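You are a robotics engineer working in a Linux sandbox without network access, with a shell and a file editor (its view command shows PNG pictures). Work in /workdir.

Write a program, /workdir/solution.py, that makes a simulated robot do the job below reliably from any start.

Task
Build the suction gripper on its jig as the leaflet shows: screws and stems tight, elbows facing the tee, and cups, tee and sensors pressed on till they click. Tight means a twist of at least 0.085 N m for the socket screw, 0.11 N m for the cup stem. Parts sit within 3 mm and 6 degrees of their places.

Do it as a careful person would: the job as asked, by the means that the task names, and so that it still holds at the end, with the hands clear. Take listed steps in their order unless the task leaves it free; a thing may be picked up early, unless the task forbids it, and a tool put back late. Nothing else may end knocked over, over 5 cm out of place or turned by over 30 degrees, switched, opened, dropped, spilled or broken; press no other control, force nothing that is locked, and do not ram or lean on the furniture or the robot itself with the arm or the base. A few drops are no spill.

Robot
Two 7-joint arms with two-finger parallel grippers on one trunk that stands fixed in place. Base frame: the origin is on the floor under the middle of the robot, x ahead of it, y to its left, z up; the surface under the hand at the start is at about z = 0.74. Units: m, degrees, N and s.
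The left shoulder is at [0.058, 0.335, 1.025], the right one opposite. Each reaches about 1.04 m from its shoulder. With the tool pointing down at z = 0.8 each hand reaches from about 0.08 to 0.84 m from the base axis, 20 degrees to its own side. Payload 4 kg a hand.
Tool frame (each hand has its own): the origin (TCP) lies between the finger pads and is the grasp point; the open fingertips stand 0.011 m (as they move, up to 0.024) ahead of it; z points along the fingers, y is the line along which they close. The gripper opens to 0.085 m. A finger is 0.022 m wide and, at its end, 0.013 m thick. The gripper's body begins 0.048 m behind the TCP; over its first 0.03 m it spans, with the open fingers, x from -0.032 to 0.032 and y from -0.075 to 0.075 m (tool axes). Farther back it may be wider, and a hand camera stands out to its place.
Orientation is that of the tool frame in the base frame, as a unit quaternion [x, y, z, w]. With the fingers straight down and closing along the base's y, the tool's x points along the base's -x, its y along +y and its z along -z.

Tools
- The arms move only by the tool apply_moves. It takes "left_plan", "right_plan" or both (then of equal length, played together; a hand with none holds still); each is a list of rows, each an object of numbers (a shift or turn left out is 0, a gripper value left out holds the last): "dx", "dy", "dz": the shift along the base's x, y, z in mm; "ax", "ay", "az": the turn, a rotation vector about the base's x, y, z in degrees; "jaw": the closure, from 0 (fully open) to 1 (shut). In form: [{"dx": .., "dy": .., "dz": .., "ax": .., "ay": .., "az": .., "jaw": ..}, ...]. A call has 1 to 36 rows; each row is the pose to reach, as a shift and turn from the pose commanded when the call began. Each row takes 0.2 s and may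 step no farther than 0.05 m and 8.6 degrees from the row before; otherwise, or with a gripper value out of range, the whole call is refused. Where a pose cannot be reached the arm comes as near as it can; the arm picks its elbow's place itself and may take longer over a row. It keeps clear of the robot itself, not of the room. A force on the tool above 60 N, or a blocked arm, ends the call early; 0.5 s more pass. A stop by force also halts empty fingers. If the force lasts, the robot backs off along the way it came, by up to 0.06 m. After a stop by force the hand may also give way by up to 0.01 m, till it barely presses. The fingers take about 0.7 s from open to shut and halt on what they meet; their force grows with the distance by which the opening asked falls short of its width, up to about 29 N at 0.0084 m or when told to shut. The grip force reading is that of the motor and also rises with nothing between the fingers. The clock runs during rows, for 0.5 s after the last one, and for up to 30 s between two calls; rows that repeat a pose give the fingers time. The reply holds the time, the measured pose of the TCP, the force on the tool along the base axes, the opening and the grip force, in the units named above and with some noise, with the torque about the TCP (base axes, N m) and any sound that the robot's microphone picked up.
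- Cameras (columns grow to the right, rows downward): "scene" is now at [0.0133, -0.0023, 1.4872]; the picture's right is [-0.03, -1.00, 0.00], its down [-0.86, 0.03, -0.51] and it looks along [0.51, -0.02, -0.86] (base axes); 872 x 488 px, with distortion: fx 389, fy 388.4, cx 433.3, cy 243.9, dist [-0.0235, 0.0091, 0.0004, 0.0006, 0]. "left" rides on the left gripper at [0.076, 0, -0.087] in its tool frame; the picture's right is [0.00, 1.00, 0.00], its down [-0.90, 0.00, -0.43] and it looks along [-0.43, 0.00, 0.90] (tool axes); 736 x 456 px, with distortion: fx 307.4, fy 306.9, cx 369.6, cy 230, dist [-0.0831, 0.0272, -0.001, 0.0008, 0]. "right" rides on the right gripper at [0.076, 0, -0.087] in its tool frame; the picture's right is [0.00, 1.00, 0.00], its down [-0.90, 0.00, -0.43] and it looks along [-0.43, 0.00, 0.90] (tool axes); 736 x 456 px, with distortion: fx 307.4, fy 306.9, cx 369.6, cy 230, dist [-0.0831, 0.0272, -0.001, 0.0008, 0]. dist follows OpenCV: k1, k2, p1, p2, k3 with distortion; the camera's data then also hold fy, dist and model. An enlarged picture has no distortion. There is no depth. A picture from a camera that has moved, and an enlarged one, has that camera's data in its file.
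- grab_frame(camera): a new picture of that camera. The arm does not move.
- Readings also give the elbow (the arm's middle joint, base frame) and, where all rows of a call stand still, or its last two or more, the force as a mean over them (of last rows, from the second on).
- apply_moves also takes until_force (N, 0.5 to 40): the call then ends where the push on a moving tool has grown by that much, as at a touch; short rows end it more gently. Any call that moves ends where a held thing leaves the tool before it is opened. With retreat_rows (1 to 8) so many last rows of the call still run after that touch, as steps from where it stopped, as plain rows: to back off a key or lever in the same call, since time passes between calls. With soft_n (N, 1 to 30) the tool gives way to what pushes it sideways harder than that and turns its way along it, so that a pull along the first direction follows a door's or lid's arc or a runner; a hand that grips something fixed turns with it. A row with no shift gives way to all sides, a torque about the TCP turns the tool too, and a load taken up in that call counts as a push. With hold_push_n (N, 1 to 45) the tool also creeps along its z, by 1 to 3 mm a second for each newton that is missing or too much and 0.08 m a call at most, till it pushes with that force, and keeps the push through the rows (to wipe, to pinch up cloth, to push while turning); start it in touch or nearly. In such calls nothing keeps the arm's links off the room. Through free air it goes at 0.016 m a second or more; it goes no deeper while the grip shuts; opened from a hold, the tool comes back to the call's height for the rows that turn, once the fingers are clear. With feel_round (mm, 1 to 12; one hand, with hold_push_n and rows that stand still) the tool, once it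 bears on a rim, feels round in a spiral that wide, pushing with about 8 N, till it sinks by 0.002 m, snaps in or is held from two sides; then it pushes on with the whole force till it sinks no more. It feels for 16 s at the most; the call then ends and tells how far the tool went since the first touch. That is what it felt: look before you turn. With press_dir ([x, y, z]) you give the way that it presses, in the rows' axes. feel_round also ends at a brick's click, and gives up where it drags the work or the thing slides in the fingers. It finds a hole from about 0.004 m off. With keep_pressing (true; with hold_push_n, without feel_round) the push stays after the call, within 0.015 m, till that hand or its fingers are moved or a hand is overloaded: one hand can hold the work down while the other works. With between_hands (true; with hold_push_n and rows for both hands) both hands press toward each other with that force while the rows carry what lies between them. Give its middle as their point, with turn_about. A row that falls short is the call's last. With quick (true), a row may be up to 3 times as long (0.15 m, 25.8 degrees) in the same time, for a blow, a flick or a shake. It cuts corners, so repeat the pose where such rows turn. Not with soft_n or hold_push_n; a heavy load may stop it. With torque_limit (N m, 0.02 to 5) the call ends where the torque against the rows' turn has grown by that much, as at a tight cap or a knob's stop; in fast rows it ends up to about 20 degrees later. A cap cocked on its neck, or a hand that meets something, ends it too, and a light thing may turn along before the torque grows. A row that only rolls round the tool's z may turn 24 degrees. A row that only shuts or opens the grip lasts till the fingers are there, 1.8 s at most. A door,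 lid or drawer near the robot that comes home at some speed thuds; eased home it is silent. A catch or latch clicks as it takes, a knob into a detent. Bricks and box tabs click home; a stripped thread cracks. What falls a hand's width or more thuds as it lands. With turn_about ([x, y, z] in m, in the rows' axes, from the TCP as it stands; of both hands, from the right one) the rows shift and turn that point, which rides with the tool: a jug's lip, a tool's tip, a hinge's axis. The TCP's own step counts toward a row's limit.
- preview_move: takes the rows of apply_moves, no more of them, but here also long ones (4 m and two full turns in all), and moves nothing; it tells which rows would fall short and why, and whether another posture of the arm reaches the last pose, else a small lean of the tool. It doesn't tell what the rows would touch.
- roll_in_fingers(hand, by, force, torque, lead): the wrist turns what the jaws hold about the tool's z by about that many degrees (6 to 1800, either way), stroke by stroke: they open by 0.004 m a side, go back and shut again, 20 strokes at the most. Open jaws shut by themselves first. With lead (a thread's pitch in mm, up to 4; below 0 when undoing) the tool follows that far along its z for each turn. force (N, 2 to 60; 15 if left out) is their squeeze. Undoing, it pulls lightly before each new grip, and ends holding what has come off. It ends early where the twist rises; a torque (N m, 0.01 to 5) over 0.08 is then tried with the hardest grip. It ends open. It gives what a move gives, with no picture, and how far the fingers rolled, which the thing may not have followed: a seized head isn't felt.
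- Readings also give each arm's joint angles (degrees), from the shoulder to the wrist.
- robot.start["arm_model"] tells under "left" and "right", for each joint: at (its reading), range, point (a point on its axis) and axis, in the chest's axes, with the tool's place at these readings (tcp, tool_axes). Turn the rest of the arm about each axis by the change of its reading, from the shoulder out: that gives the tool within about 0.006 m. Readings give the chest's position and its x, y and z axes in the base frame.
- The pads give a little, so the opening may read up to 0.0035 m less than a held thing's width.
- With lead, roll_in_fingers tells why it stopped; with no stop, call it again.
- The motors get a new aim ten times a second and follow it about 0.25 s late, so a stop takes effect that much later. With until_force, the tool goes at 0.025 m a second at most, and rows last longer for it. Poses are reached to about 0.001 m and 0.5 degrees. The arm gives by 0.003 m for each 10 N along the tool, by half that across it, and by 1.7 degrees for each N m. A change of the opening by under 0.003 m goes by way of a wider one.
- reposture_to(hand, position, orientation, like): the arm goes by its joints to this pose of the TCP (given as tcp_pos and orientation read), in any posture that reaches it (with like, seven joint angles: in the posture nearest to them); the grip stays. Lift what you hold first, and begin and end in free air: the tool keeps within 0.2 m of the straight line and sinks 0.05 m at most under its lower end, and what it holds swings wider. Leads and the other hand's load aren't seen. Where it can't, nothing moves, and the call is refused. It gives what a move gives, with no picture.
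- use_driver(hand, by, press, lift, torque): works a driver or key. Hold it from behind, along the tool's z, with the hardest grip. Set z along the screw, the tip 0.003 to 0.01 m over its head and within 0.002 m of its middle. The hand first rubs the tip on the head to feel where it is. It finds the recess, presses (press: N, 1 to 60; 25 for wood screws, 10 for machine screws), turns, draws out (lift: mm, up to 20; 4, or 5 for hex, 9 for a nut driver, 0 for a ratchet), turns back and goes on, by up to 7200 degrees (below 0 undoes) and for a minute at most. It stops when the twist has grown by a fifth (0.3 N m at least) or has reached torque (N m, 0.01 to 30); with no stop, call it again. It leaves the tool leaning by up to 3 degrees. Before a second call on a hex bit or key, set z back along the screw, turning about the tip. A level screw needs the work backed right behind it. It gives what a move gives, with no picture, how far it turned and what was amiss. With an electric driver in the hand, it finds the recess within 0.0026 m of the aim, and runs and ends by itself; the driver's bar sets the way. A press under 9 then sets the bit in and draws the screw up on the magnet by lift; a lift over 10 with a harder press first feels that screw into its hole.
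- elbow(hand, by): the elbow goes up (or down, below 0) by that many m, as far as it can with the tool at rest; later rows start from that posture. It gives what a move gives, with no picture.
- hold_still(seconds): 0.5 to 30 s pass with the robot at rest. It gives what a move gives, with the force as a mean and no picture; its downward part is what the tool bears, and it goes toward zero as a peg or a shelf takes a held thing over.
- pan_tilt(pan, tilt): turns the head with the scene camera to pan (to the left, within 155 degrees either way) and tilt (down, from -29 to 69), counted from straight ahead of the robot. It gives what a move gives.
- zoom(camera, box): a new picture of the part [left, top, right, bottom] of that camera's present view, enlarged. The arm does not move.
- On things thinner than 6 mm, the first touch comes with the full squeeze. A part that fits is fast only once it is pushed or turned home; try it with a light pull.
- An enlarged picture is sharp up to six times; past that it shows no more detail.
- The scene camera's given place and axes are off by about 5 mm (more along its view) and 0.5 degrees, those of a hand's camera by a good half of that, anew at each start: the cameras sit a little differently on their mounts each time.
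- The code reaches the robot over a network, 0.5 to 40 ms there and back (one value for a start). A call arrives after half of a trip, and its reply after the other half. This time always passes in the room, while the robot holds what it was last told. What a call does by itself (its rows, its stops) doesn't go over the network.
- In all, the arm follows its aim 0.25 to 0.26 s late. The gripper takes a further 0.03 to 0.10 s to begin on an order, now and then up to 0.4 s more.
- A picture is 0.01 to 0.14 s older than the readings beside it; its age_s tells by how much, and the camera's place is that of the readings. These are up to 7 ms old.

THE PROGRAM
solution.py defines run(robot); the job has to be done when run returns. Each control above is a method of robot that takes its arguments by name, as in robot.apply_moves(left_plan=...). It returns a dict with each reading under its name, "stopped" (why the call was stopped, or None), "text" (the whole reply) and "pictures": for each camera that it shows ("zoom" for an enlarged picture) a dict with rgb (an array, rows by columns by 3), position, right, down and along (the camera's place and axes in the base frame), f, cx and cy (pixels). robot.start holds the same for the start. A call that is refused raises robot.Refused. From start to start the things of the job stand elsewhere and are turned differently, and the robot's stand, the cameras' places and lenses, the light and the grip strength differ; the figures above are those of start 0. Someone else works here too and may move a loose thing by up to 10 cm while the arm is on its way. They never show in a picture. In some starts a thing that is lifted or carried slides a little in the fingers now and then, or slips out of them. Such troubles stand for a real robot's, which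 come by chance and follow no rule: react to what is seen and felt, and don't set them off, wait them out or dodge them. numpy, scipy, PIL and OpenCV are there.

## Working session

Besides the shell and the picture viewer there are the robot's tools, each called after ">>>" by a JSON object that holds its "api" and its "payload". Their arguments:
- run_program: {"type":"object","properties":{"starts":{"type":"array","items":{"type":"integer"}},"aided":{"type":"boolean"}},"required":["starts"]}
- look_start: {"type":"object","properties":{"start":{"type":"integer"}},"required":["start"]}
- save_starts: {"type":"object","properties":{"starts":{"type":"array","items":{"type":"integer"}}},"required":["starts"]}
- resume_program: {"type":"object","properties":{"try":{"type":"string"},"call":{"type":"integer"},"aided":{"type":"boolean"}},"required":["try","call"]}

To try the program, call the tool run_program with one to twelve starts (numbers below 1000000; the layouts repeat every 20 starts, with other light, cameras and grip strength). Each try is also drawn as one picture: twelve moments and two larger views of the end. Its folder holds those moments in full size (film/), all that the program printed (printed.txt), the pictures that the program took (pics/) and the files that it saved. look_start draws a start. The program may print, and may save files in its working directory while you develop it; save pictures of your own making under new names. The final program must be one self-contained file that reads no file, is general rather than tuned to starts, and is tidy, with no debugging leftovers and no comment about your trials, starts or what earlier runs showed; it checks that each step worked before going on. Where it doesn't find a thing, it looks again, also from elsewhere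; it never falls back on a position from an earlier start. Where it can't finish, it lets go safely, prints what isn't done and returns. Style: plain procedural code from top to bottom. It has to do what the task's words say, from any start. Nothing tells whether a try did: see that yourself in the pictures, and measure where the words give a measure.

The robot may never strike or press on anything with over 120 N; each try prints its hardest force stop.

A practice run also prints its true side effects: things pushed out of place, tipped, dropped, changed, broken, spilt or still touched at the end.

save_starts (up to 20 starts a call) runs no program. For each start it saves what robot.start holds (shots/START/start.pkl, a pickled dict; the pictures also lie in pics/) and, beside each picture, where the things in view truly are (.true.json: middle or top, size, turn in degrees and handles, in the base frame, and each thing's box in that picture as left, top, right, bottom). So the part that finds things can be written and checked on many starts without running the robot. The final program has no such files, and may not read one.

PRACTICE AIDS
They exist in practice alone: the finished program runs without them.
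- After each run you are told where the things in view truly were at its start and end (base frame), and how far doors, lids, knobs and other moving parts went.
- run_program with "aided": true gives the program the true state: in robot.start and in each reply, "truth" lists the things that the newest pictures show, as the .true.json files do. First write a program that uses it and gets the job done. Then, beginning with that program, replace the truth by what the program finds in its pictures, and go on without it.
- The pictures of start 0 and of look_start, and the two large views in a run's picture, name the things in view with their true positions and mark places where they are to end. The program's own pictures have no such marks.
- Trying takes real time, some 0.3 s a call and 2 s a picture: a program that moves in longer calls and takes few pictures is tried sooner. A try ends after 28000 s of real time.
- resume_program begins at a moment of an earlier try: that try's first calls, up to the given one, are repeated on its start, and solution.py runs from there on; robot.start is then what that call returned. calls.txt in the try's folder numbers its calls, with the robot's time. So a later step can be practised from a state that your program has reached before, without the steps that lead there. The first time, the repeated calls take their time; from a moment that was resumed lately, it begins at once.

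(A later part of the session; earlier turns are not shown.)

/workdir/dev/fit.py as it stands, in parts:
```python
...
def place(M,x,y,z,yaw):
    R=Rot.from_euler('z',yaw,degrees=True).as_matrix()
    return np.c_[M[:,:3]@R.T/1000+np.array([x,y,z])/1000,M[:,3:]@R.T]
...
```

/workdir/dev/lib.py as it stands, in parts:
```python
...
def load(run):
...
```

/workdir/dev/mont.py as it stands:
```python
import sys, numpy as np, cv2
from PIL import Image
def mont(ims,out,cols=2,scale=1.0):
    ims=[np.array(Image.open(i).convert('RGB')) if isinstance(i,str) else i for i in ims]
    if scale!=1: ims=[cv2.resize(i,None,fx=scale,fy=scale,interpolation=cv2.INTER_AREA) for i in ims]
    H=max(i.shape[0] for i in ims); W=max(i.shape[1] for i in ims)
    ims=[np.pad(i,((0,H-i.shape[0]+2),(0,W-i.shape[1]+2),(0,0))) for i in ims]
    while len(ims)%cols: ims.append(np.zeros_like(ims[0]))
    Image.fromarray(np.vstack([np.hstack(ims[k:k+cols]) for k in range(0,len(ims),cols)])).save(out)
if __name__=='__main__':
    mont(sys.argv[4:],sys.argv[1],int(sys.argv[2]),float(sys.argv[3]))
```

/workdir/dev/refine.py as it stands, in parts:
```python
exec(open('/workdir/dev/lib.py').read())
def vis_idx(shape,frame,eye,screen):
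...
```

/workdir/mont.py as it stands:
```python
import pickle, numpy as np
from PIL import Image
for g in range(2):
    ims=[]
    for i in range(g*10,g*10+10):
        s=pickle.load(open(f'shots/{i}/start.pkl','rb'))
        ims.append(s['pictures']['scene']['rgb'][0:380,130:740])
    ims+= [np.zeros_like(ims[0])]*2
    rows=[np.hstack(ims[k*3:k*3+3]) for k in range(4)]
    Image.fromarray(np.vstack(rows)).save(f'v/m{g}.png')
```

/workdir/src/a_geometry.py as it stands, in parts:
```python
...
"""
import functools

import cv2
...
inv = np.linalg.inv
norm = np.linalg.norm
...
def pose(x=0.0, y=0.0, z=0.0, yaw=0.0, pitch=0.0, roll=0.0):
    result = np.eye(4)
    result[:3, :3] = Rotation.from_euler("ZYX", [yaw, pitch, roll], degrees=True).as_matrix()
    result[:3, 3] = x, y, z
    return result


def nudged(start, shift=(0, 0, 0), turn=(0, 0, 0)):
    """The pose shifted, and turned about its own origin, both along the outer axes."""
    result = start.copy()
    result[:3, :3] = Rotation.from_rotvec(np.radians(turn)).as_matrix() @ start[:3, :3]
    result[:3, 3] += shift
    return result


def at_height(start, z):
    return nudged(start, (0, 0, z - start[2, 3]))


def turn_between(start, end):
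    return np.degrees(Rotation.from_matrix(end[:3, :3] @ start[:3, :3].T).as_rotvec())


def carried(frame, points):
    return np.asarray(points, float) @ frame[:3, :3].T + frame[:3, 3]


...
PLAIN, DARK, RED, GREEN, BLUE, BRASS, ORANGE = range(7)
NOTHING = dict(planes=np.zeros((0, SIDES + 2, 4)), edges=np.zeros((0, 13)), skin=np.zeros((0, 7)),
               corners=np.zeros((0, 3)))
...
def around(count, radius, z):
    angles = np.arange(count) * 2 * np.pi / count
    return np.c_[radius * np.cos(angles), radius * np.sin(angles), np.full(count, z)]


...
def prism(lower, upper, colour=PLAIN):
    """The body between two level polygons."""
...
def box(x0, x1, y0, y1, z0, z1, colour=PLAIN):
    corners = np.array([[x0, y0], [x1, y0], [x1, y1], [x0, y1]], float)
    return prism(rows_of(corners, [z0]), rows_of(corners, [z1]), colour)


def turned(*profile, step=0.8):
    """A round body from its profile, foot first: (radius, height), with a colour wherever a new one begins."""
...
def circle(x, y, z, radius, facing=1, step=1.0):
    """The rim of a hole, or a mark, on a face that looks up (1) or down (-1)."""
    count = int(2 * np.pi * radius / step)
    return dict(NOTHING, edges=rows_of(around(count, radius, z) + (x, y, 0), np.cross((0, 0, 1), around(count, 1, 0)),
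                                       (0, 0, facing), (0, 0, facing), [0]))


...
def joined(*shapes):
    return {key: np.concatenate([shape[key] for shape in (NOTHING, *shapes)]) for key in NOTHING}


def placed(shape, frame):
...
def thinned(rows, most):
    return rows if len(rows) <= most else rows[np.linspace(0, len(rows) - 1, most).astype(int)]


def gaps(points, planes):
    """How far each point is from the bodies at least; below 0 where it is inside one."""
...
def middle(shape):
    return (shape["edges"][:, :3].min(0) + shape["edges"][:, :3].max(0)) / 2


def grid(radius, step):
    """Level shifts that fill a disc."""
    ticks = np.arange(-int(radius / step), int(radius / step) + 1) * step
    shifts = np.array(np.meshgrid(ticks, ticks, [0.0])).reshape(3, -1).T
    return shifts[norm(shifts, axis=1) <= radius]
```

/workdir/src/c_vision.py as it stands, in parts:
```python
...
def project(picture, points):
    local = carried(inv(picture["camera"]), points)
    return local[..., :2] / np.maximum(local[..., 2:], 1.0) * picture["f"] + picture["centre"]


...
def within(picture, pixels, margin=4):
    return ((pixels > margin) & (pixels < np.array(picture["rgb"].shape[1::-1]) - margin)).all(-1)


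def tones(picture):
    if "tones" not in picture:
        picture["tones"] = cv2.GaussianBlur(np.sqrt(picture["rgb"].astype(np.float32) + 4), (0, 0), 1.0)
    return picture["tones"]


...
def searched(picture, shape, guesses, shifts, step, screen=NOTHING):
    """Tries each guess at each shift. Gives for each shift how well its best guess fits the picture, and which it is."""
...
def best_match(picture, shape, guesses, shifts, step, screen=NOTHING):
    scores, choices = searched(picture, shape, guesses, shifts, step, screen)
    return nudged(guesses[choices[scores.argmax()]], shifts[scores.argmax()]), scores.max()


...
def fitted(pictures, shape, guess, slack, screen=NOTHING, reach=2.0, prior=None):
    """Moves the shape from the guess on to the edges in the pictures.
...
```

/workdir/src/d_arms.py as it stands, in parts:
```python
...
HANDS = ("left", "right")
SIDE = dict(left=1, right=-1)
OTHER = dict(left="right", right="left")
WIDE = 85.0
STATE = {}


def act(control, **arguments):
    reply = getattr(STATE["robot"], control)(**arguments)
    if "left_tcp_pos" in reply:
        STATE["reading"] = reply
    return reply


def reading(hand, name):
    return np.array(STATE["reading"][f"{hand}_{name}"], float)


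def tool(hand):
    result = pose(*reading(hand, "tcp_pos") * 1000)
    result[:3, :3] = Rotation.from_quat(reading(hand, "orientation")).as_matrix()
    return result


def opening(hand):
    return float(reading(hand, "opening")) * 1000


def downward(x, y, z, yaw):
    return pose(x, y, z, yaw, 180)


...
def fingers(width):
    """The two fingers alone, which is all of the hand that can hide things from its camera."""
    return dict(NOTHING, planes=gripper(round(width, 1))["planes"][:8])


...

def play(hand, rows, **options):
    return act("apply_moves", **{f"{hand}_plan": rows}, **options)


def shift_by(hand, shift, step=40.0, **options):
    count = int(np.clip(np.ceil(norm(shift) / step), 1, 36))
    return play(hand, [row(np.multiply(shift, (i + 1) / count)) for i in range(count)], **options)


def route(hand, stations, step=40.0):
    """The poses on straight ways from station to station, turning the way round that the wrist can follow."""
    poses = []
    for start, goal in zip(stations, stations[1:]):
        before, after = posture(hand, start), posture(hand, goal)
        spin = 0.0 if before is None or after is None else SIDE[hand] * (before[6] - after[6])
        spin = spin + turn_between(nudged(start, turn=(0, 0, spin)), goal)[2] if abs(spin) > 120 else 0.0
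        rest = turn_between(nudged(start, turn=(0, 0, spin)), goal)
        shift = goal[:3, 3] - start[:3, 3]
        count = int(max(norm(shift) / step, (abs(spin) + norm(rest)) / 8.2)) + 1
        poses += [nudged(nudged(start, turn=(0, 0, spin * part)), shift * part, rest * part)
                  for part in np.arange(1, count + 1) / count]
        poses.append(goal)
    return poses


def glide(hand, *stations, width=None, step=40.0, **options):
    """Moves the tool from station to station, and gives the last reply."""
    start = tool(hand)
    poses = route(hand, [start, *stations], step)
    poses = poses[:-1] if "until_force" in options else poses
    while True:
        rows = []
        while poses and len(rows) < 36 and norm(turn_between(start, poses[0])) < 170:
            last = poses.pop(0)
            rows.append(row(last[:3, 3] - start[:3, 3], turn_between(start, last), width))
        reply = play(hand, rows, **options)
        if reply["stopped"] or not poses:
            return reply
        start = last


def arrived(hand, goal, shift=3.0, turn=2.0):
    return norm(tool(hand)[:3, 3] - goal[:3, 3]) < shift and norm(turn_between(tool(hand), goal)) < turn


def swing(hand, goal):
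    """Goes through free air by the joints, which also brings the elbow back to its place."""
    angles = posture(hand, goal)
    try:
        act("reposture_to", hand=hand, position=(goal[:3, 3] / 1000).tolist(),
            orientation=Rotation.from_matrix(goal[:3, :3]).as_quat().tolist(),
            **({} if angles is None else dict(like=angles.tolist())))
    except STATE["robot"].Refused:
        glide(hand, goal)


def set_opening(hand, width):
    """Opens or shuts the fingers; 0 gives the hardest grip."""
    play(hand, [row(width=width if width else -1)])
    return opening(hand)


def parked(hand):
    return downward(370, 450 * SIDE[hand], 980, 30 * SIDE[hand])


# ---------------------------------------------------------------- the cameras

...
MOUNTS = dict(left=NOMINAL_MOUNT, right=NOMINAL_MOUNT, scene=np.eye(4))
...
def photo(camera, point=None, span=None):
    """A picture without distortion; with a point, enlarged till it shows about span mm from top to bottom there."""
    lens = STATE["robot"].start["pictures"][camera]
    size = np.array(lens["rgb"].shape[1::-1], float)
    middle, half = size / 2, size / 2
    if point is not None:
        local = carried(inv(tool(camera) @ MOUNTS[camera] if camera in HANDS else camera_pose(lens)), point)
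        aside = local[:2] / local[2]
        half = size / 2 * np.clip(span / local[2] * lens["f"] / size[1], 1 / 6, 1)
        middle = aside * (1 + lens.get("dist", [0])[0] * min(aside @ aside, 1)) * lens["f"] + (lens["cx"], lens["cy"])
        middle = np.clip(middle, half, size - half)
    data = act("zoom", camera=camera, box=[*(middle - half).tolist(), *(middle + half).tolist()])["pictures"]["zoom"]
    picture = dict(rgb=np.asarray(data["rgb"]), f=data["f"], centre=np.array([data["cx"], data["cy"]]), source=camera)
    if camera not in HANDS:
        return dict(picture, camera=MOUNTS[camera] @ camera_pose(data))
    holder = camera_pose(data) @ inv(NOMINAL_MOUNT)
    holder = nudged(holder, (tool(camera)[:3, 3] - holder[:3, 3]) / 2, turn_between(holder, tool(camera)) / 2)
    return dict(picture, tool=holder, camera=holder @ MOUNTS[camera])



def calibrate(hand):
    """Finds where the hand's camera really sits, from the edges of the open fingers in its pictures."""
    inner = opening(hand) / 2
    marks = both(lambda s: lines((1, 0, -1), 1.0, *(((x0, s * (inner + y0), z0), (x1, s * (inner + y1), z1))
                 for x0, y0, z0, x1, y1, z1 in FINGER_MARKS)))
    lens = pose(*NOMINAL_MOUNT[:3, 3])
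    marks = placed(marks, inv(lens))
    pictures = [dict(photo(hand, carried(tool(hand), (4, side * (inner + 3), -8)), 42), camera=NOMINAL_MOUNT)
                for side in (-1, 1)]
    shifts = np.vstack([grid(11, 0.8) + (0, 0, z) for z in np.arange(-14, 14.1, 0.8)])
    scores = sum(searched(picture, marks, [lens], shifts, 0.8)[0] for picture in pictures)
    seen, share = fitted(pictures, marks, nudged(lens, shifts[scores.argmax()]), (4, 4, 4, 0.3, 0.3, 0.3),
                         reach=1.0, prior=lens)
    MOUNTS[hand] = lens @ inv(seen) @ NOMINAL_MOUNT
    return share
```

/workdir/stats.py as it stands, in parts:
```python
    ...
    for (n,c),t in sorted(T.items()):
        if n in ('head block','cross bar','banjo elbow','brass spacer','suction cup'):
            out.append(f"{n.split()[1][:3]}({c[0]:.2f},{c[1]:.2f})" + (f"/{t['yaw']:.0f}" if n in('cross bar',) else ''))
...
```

View /workdir/v/a.png

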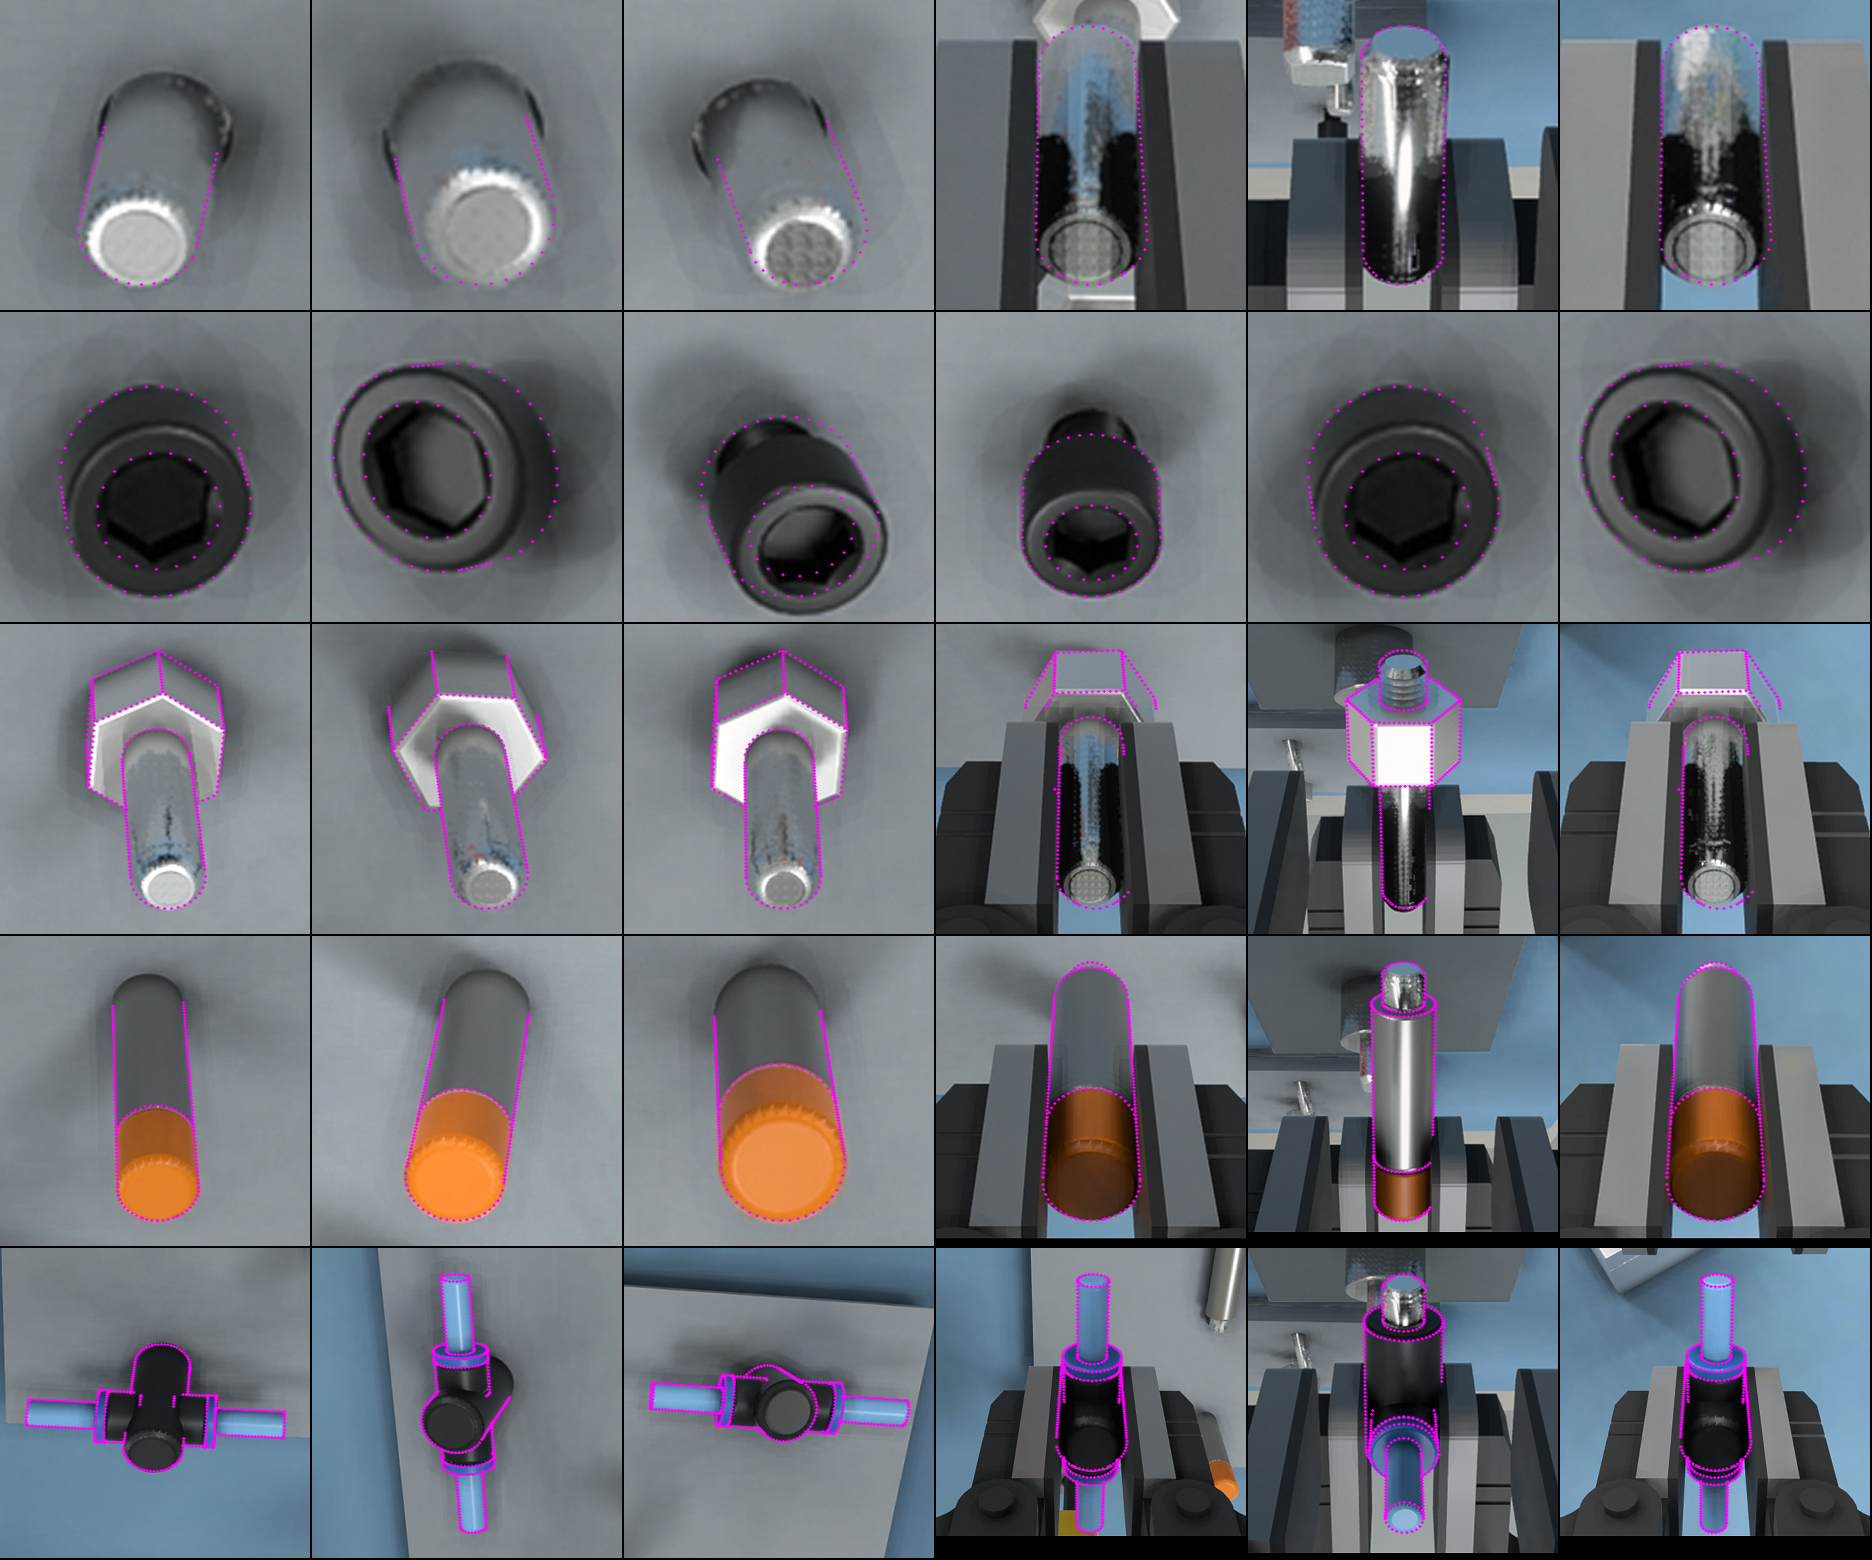

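```bash
cd /workdir && cat > src/b_parts.py <<'E'


# ---------------------------------------------------------------- the parts and the bench

def both(make):
    return joined(make(-1), make(1))


def sideways(shape, z, yaw=0):
    return placed(shape, pose(z=z, yaw=yaw, pitch=90))


SHAPES = dict(
    block=joined(box(-26, 26, -22, 22, 0, 40), circle(0, 0, 0, 10.3, -1),
                 both(lambda s: joined(circle(18 * s, 0, 40, 3.3), circle(0, 14 * s, 40, 4.4)))),
    dowel=joined(turned((2.9, 0), (3.9, 1.4), (3.9, 22.6), (2.9, 24)),
                 circle(0, 0, 0, 2.9, -1, 0.5), circle(0, 0, 24, 2.9, 1, 0.5)),
    bar=joined(box(-100, 100, -21.8, 21.8, 0, 8, RED),
               *(circle(s * x, s * y, 8, r, 1, 1.5) for s in (-1, 1) for x, y, r in
                 ((18, 0, 3.5), (0, 14, 4.4), (55, 0, 4.28), (55, 0, 7.8), (87, 0, 4.28))), circle(0, 0, 8, 4.28, 1, 1.5)),
    screw=joined(turned((2.4, 0, DARK), (2.9, 0.8), (2.9, 14), (4.8, 14), (4.8, 19.7), (4.5, 20)),
                 circle(0, 0, 20, 3.1, 1, 0.8)),
    stem=joined(turned((2.8, 0), (4, 1.2), (4, 8)), prism(around(6, 9.75, 8), around(6, 9.75, 20)),
                turned((4.44, 20), (4.44, 48.5), (3.3, 50)), circle(0, 0, 50, 2.9, 1, 0.6)),
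    elbow=joined(turned((8.3, 0, DARK), (9, 0.7), (9, 12.3), (8.3, 13)), circle(0, 0, 13, 5.4), circle(0, 0, 0, 5.4, -1),
                 sideways(turned((6, 6, DARK), (6, 20), (6.3, 20.2, BLUE), (6.3, 23)), 6.5)),
    spacer=joined(turned((8, 0, BRASS), (8, 10)), circle(0, 0, 10, 5.2), circle(0, 0, 0, 5.2, -1)),
    cup=turned((8, 0, GREEN), (8, 7.6), (7, 8), (9.5, 10.6), (7, 13.5), (11, 17.8)),
    tee=joined(turned((2.5, 0), (3.8, 1.2), (3.8, 8), (7, 8, DARK), (7, 35.3), (6.4, 36)), both(lambda s: sideways(
        turned((5.8, 4, DARK), (5.8, 11.9), (5.9, 12, BLUE), (5.9, 14), (3, 14, PLAIN), (3, 30.7)), 25.8, 90 + 90 * s))),
    sensor=turned((2.9, 0), (3.9, 1.2), (3.9, 7.4), (5.95, 7.4), (5.95, 40.8, ORANGE), (5.95, 52.4), (5.4, 53)),
    jig=joined(box(-94.8, 94.8, -59.8, 59.8, 0, 15), turned((15.8, 15), (15.8, 42)), box(-8, 8, -5.7, 5.7, 42, 62)),
    tray=box(-105, 105, -80, 80, 0, 15),
    key=joined(turned((9, 0), (9, 34), (4, 34), (4, 86), step=2), box(-12, 12, -40, 40, 85, 105)),
    rest=joined(box(-85, 85, -30, 30, 0, 4), both(lambda s: box(72 * s - 5, 72 * s + 5, -27, 27, 4, 16))),
    leaflet=placed(joined(box(0, 4, -210, 210, 0, 300), box(-0.6, 0, -177, -63, 31, 56, RED),
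                          box(-0.3, 0, -174, -66, 9, 78, DARK)), pose(z=4, pitch=30)),
    neighbour=joined(box(-140, 60, -700, -440, 0, 14), box(60, 260, -700, -460, 0, 75)))

# grip: height of the fingertips over the foot; closings: the step between the directions to grip it from;
# period: the turn that leaves it the same; entry, seat: height of its foot over the table where it first meets
# its counterpart, and when home; inside: the depth at which it has surely found its way in;
# fallen: how it may come to lie, as (tilt, turn about its own axis).
Part = collections.namedtuple("Part", "grip closings period entry seat inside fallen")
PARTS = dict(
    block=Part(22, 90, 180, 62, 42, 12, ((90, 0), (90, 90), (180, 0))),
    dowel=Part(14.5, 15, 15, 82, 70, 6, ((90, 0),)),
    bar=Part(1, 180, 180, 94, 82, 8, ()),
    screw=Part(14.5, 15, 15, 90, 76, 5, ((82, 0), (180, 0))),
    stem=Part(28, 15, 15, 90, 82.5, 1.6, ((90, 30), (98, 30), (180, 0))),
    elbow=Part(1.5, 90, 360, 133, 102.5, 26, ((90, 90),)),
    spacer=Part(1.5, 15, 15, 133, 115.5, 13, ((90, 0),)),
    cup=Part(3, 15, 15, 133, 125.5, 2, ((80, 0), (180, 0))),
    tee=Part(21, 180, 180, 90, 82, 3, ((90, 90), (48, 0), (160, 0))),
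    sensor=Part(34, 15, 15, 90, 82, 3, ((90, 0), (180, 0))))
ROUND = ("dowel", "screw", "spacer", "cup", "sensor")
PINS = ("dowel", "screw", "stem", "tee", "sensor")
CLICKING = ("cup", "tee", "sensor")

# The leaflet's steps: each part with its seat (x, y, turn) on the assembly.
STEPS = (("block", (0, 0, 0)), ("dowel", (0, -14, 0)), ("dowel", (0, 14, 0)), ("bar", (0, 0, 0)),
         ("screw", (-18, 0, 0)), ("screw", (18, 0, 0)), ("stem", (-55, 0, 0)), ("stem", (55, 0, 0)),
         ("elbow", (-55, 0, 0)), ("elbow", (55, 0, 180)), ("spacer", (-55, 0, 0)), ("spacer", (55, 0, 0)),
         ("cup", (-55, 0, 0)), ("cup", (55, 0, 0)), ("tee", (0, 0, 0)), ("sensor", (-87, 0, 0)), ("sensor", (87, 0, 0)))
TRAY_SLOTS = {"dowel 1": (-82.5, -54, 5), "dowel 2": (-27.5, -54, 5), "screw 1": (-82.5, 0, 5), "screw 2": (-82.5, 54, 5),
              "stem 1": (-27.5, 0, 7), "stem 2": (-27.5, 54, 7), "sensor 1": (27.5, 0, 7), "sensor 2": (27.5, 54, 7),
              "tee": (82, -40, 7, 90), "key": (88, 56, 14)}
TABLE = 740.0

THINGS = {}
BODIES = {}
BUILT = []


def kind_of(name):
    return name.split()[0]


def put(name, frame):
    """Notes where a thing is."""
    body = placed(SHAPES[kind_of(name)], frame)
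    centre = carried(frame, middle(SHAPES[kind_of(name)]))
    THINGS[name] = frame
    BODIES[name] = dict(body, centre=centre, radius=norm(body["corners"] - centre, axis=1).max())


def forget(name):
    THINGS.pop(name, None)
    BODIES.pop(name, None)


def others(point, radius, without=()):
    """The bodies of the things near a point, to hide what lies behind them."""
    return dict(NOTHING, planes=np.concatenate([NOTHING["planes"]] + [
        body["planes"] for name, body in BODIES.items()
        if name not in without and norm(body["centre"] - point) < radius + body["radius"]]))


def distance(shape, frame, body):
    points = carried(frame, thinned(shape["edges"], 700)[:, :3])
    return min(gaps(points, body["planes"]).min(),
               gaps(carried(inv(frame), thinned(body["edges"], 500)[:, :3]), shape["planes"]).min())


def clearance(shape, frame, without=(), enough=12.0):
    """How near the shape at this pose comes to the table or to a thing on it, up to enough."""
    bodies = [body for name, body in BODIES.items() if name not in without]
    rough = gaps(carried(inv(frame), [body["centre"] for body in bodies]), shape["planes"])
    least = min(carried(frame, shape["corners"])[:, 2].min() - TABLE, enough)
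    for body, apart in zip(bodies, rough):
        if apart - body["radius"] < least:
            least = min(least, distance(shape, frame, body))
    return least


def resting(kind, point, yaw=0, tilt=0, spin=0):
    """The part's pose when it lies like that with its middle over a point of a level surface."""
    frame = pose(yaw=yaw, pitch=tilt) @ pose(yaw=spin)
    centre = carried(frame, middle(SHAPES[kind]))
    return nudged(frame, np.subtract(point, (*centre[:2], carried(frame, SHAPES[kind]["corners"])[:, 2].min())))


def ways_to_rest(kind, step, fallen=True):
    """All poses that the part can have on a level surface, with its middle over the origin."""
    upright = 1 if kind in ROUND else 60 if kind == "stem" else PARTS[kind].period
    ways = [(0, 0), *PARTS[kind].fallen] if fallen else [(0, 0)]
    return [resting(kind, (0, 0, 0), yaw, tilt, spin) for tilt, spin in ways
            for yaw in np.arange(0, 360 if tilt % 180 else upright, step)]


def free_places(points, without=()):
    """The places over and under these points where there is a level surface with room on it."""
    planes = others(points.mean(0), np.ptp(points, axis=0).max() + 100, without)["planes"]
    levels = {0, 15} | {PARTS[kind].seat + height for kind, height in (("block", 40), ("bar", 8)) if kind in BUILT}
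    places = []
    for level in sorted(levels):
        flat = points * (1, 1, 0) + (0, 0, TABLE + level)
        flat = flat[gaps(flat - (0, 0, 2), planes) < 0] if level else flat
        places.append(flat[gaps(flat + (0, 0, 4), planes) > 1.5])
    return np.vstack(places)
E
python3 - <<'E'
s=open('/workdir/src/a_geometry.py').read()
s=s.replace('import functools\n','import collections\nimport functools\n')
open('/workdir/src/a_geometry.py','w').write(s)
s=open('/workdir/src/d_arms.py').read()
a=s.index('def tool(hand):'); b=s.index('def opening(hand):')
s=s[:a]+'''def measured(hand):
    result = pose(*reading(hand, "tcp_pos") * 1000)
    result[:3, :3] = Rotation.from_quat(reading(hand, "orientation")).as_matrix()
    return result


def note_aim(hand, aim=None, doubt=None):
    """Keeps track of the pose last commanded, which lies nearer to the truth than a reading does.

    After a stop it is only known from the readings; doubt is its variance in square mm.
    """
    now = measured(hand)
    if aim is None or norm(now[:3, 3] - aim[:3, 3]) > 5 or norm(turn_between(now, aim)) > 2:
        AIMS[hand] = now, 0.4
    else:
        doubt = AIMS[hand][1] if doubt is None else doubt
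        gain = doubt / (doubt + 0.6)
        AIMS[hand] = nudged(aim, gain * (now[:3, 3] - aim[:3, 3])), doubt * (1 - gain)


def tool(hand):
    """The best estimate of the tool's pose."""
    aim, doubt = AIMS[hand]
    now = measured(hand)
    return nudged(now, (aim[:3, 3] - now[:3, 3]) * 0.4 / (doubt + 0.6))


'''+s[b:]
s=s.replace('STATE = {}\n','TRAVEL = 965.0\nSTATE = {}\nAIMS = {}\n')
a=s.index('def play('); b=s.index('def route(')
s=s[:a]+'''def play(hand, rows, **options):
    reply = act("apply_moves", **{f"{hand}_plan": rows}, **options)
    last = [rows[-1][key] for key in ("dx", "dy", "dz", "ax", "ay", "az")]
    if reply["stopped"] or {"hold_push_n", "turn_about"} & set(options):
        note_aim(hand)
    elif any(last):
        note_aim(hand, nudged(AIMS[hand][0], last[:3], last[3:]))
    return reply


'''+s[b:]
s=s.replace('''    start = tool(hand)
    poses = route(''','''    start = AIMS[hand][0]
    poses = route(''').replace("        start = last\n","        start = AIMS[hand][0]\n")
s=s.replace('''    except STATE["robot"].Refused:
        glide(hand, goal)
''','''        note_aim(hand, goal, 0.0)
    except STATE["robot"].Refused:
        glide(hand, goal)


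def rise(hand):
    if tool(hand)[2, 3] < TRAVEL - 10:
        glide(hand, at_height(tool(hand), TRAVEL))


def park(hand):
    goal = downward(370, 450 * SIDE[hand], 980, 30 * SIDE[hand])
    if not arrived(hand, goal, 10, 10):
        rise(hand)
        swing(hand, goal)


def travel(hand, goal, width):
    """Brings the empty hand to a pose from above, with the other hand out of the way."""
    park(OTHER[hand])
    rise(hand)
    swing(hand, at_height(goal, max(TRAVEL, goal[2, 3])))
    glide(hand, goal, width=width)
    return arrived(hand, goal)
''')
a=s.index('def parked('); b=s.index('# ---------------------------------------------------------------- the cameras')
s=s[:a].rstrip()+'\n\n\n'+s[b:]
s=s.replace('''    holder = nudged(holder, (tool(camera)[:3, 3] - holder[:3, 3]) / 2, turn_between(holder, tool(camera)) / 2)''','''    holder = nudged(holder, (tool(camera)[:3, 3] - holder[:3, 3]) * 0.7, turn_between(holder, tool(camera)) / 2)''')
s=s.replace('''def calibrate(hand):''','''def hiding(picture, point, without=()):
    """What may stand in the way in this picture of the place."""
    near = others(point, 120, without)
    hand = picture["source"]
    return joined(near, placed(fingers(picture["opening"]), picture["tool"])) if hand in HANDS else near


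def calibrate(hand):''')
s=s.replace("return dict(picture, tool=holder, camera=holder @ MOUNTS[camera])","return dict(picture, tool=holder, camera=holder @ MOUNTS[camera], opening=opening(camera))")
open('/workdir/src/d_arms.py','w').write(s)
E
cat > src/e_survey.py <<'E'


# ---------------------------------------------------------------- finding the things

def overview():
    """Enlarged pictures of the whole work area from the head, with both arms out of the way."""
    for hand in HANDS:
        park(hand)
    return [photo("scene", point, 330) for point in STATE["views"]]


def work_area(step):
    centre = STATE["views"][1]
    ticks = np.meshgrid(np.arange(-215, 245, step), np.arange(-440, 440, step), [0.0])
    return np.array(ticks).reshape(3, -1).T + centre


def changed(picture, before, places):
    """Tells for each place whether the picture differs there from the one before."""
    now, then = (cv2.GaussianBlur(tones(item), (0, 0), 1.0) for item in (picture, before))
    change = norm(now * np.median(then / now, axis=(0, 1)) - then, axis=2)
    mask = cv2.dilate((change > max(0.8, 4 * np.median(change))).astype(np.uint8), np.ones((11, 11), np.uint8))
    pixels = np.round(project(picture, places + (0, 0, 5))).astype(int)
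    return mask[np.clip(pixels[:, 1], 0, len(mask) - 1), np.clip(pixels[:, 0], 0, mask.shape[1] - 1)] > 0


def sightings(kind, pictures, points, step, fallen, before=None, count=4):
    """The likeliest poses of such a part near these points, the best first, each with its score."""
    guesses = ways_to_rest(kind, np.degrees(2 * step / norm(np.ptp(SHAPES[kind]["corners"], axis=0))) * 1.3, fallen)
    places = free_places(points)
    nearest = np.argmin([norm(project(picture, places) / picture["rgb"].shape[1::-1] - 0.5, axis=1)
                         for picture in pictures], axis=0)
    found = []
    for i, picture in enumerate(pictures):
        shifts = places[(nearest == i) & within(picture, project(picture, places))]
        shifts = shifts if before is None else shifts[changed(picture, before[i], shifts)]
        if len(shifts):
            screen = joined(others(shifts.mean(0), 400), hiding(picture, (0, 0, 0)))
            scores, choices = searched(picture, SHAPES[kind], guesses, shifts, step, screen)
            for _ in range(count):
                best = scores.argmax()
                found.append((scores[best], nudged(guesses[choices[best]], shifts[best]), picture))
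                scores[norm(shifts - shifts[best], axis=1) < 20] = 0
    return sorted((item for item in found if item[0] > 0), key=lambda item: -item[0])[:count]


def find_fixture(name, picture, centre, yaws, radius, step):
    guesses = [pose(*centre[:2], TABLE, yaw) for yaw in yaws]
    frame, _ = best_match(picture, SHAPES[name], guesses, grid(radius, step), step)
    frame, share = fitted([picture], SHAPES[name], frame, (2 * step, 2 * step, 0, 0, 0, 4), reach=step)
    put(name, frame)
    return share > 0.45


def measure_fixture(name, hand):
    """Looks at the jig or the tray from close by."""
    frame = THINGS[name]
    travel(hand, downward(*frame[:2, 3] + (15, 0), TRAVEL - 30, 0), WIDE)
    picture = photo(hand, frame[:3, 3], 300)
    screen = hiding(picture, frame[:3, 3], [name])
    frame, _ = best_match(picture, SHAPES[name], [nudged(frame, turn=(0, 0, a)) for a in (-2, 0, 2)], grid(30, 2), 2, screen)
    frame, share = fitted([picture], SHAPES[name], frame, (3, 3, 0, 0, 0, 2), screen)
    put(name, frame)
    return share > 0.45


def survey():
    """Sets up the cameras and finds all things. Tells whether the jig and the tray were found."""
    for hand in HANDS:
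        park(hand)
        set_opening(hand, WIDE)
        calibrate(hand)
    MOUNTS["scene"] = np.eye(4)
    wide, near = photo("scene"), photo("scene", (450, 0, TABLE), 620)
    if not find_fixture("jig", near, (450, 0), range(60, 121, 5), 260, 6):
        return False
    if not find_fixture("tray", near, THINGS["jig"][:2, 3] + (40, 230), range(-44, 45, 4), 150, 6):
        return False
    STATE["views"] = [THINGS["jig"][:3, 3] + (55, y, 0) for y in (-270, 0, 270)]
    pictures = overview()
    rough = THINGS["jig"][:3, 3] + THINGS["tray"][:3, 3]
    if not (measure_fixture("tray", "left") and measure_fixture("jig", "left")):
        return False

    centre = pose(*(THINGS["jig"][:3, 3] + THINGS["tray"][:3, 3]) / 2)
    known = placed(joined(BODIES["jig"], BODIES["tray"]), inv(centre))
    seen, _ = fitted([near, *pictures], known, pose(*rough / 2), (10, 10, 8, 0.5, 0.5, 0.7), reach=6)
    MOUNTS["scene"] = centre @ inv(seen)
    for picture in (wide, *pictures):
        picture["camera"] = MOUNTS["scene"] @ picture["camera"]
    STATE["overview"] = pictures

    find_fixture("leaflet", wide, THINGS["jig"][:2, 3] + (270, 0), range(-30, 31, 3), 220, 8)
    put("neighbour", pose(*THINGS["jig"][:3, 3]))
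    for name, slot in TRAY_SLOTS.items():
        put(name, THINGS["tray"] @ pose(*slot))
    points = work_area(5)
    points = points[norm(points - THINGS["jig"][:3, 3], axis=1) < 300]
    for name in ("bar", "block", "cup 1", "cup 2", "elbow 1", "elbow 2", "spacer 1", "spacer 2"):
        kind = kind_of(name)
        step = 4.0 if kind in ("bar", "block") else 2.5
        for score, frame, picture in sightings(kind, pictures, work_area(step), step, False, count=1):
            frame = at_height(frame, TABLE + 16 * (kind == "bar"))
            frame, share = fitted([picture], SHAPES[kind], frame, (6, 6, 0, 0, 0, 8), others(frame[:3, 3], 120), 8 if kind == "bar" else step)
            if share > 0.4:
                put(name, frame)
    if "bar" in THINGS:
        put("rest", at_height(THINGS["bar"], TABLE))
    return True
E
cat > /tmp/a.py <<'E'
exec(open('/workdir/dev/lib.py').read())
names=dict(bar='cross bar',block='head block',cup='suction cup',elbow='banjo elbow',spacer='brass spacer')
for s in range(12):
    P=load('/workdir/runs/017_start%d'%s); THINGS.clear(); BODIES.clear(); t0=time.time(); wide,near=P[4],P[5]; pictures=P[6:8]
    find_fixture("jig", near, (450, 0), range(60, 121, 5), 260, 6); find_fixture("tray", near, THINGS["jig"][:2, 3] + (40, 230), range(-44, 45, 4), 150, 6)
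    STATE["views"] = [THINGS["jig"][:3, 3] + (55, y, 0) for y in (-270, 0, 270)]
    find_fixture("leaflet", wide, THINGS["jig"][:2, 3] + (270, 0), range(-30, 31, 3), 220, 8)
    put("neighbour", pose(*THINGS["jig"][:3, 3]))
    for name, slot in TRAY_SLOTS.items(): put(name, THINGS["tray"] @ pose(*slot))
    out='%2d'%s
    for name in ("bar", "block", "cup 1", "cup 2", "elbow 1", "elbow 2", "spacer 1", "spacer 2"):
        kind = kind_of(name); step = 4.0 if kind in ("bar", "block") else 2.5; t1=time.time()
        S=sightings(kind, pictures, work_area(step), step, False, count=2); score,frame,picture=S[0]
        frame = at_height(frame, TABLE + 16 * (kind == "bar"))
        frame, share = fitted([picture], SHAPES[kind], frame, (6, 6, 0, 0, 0, 8), others(frame[:3, 3], 120), 8 if kind == "bar" else step)
        put(name,frame)
        d=min(norm(np.array(t['centre'])*1000-BODIES[name]['centre']) for t in wide['truth'] if t['name']==names[kind])
        out+=' |%s %.2f/%.2f %.2f d%.0f %.0fs'%(name[:2],score,S[1][0],share,d,time.time()-t1)
    print(out,flush=True)
E
python3 /tmp/a.py
```

```text
 0 |ba 0.55/0.33 0.21 d5 13s |bl 0.57/0.35 0.88 d13 5s |cu 0.64/0.57 0.90 d12 1s |cu 0.57/0.17 0.91 d13 0s |el 0.57/0.42 0.84 d14 16s |el 0.42/0.37 0.86 d12 17s |sp 0.72/0.64 0.00 d67 1s |sp 0.64/0.50 0.85 d11 1s
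 1 |ba 0.68/0.32 0.30 d15 15s |bl 0.55/0.41 0.86 d7 5s |cu 0.67/0.64 0.91 d7 0s |cu 0.65/0.26 0.89 d8 0s |el 0.55/0.51 0.73 d8 16s |el 0.51/0.29 0.91 d8 16s |sp 0.77/0.70 0.00 d72 1s |sp 0.70/0.55 0.00 d130 1s
 2 |ba 0.59/0.34 0.21 d15 14s |bl 0.57/0.31 0.87 d6 5s |cu 0.67/0.56 0.96 d5 0s |cu 0.56/0.17 0.89 d5 0s |el 0.48/0.37 0.82 d5 16s |el 0.37/0.31 0.72 d6 16s |sp 0.63/0.56 0.75 d5 1s |sp 0.56/0.52 0.00 d408 1s
 3 |ba 0.63/0.33 0.22 d19 11s |bl 0.60/0.32 0.88 d4 4s |cu 0.69/0.51 0.87 d6 0s |cu 0.51/0.26 0.87 d4 0s |el 0.49/0.48 0.85 d5 12s |el 0.48/0.36 0.76 d4 13s |sp 0.78/0.67 0.00 d468 1s |sp 0.78/0.67 0.00 d468 1s
 4 |ba 0.66/0.34 0.21 d13 13s |bl 0.50/0.35 0.86 d4 4s |cu 0.71/0.62 0.91 d3 0s |cu 0.62/0.22 0.89 d3 1s |el 0.58/0.58 0.61 d1 15s |el 0.58/0.33 0.77 d3 15s |sp 0.74/0.57 0.81 d3 1s |sp 0.57/0.54 0.74 d2 1s
 5 |ba 0.59/0.34 0.23 d19 14s |bl 0.60/0.34 0.89 d4 4s |cu 0.61/0.56 0.90 d9 0s |cu 0.56/0.25 0.92 d9 0s |el 0.54/0.51 0.74 d6 16s |el 0.51/0.24 0.87 d7 16s |sp 0.49/0.48 0.00 d187 1s |sp 0.49/0.48 0.00 d187 1s
 6 |ba 0.60/0.35 0.20 d12 13s |bl 0.59/0.54 0.75 d5 4s |cu 0.62/0.60 0.85 d4 0s |cu 0.60/0.24 0.90 d5 0s |el 0.49/0.43 0.85 d4 15s |el 0.43/0.21 0.76 d5 19s |sp 0.55/0.50 0.00 d215 1s |sp 0.55/0.50 0.00 d215 1s
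 7 |ba 0.58/0.33 0.20 d17 16s |bl 0.60/0.36 0.91 d10 6s |cu 0.64/0.54 0.85 d12 1s |cu 0.55/0.24 0.89 d11 1s |el 0.46/0.45 0.89 d11 22s |el 0.45/0.32 0.81 d11 23s |sp 0.80/0.62 0.84 d11 1s |sp 0.62/0.61 0.00 d368 1s
 8 |ba 0.64/0.37 0.21 d15 13s |bl 0.59/0.41 0.82 d2 5s |cu 0.64/0.64 0.85 d1 1s |cu 0.64/0.18 0.87 d2 1s |el 0.50/0.28 0.69 d4 16s |el 0.28/0.23 0.39 d213 16s |sp 0.64/0.58 0.76 d2 1s |sp 0.58/0.52 0.00 d499 1s
 9 |ba 0.65/0.37 0.17 d7 15s |bl 0.56/0.37 0.83 d14 5s |cu 0.67/0.66 0.86 d12 0s |cu 0.66/0.20 0.82 d11 0s |el 0.70/0.56 0.38 d24 16s |el 0.56/0.36 0.67 d13 17s |sp 0.60/0.58 0.82 d11 1s |sp 0.58/0.57 0.73 d15 1s
Still running in the background as job /tmp/bash_jobs.1000/73fdc523dccc (pid 3509).
```

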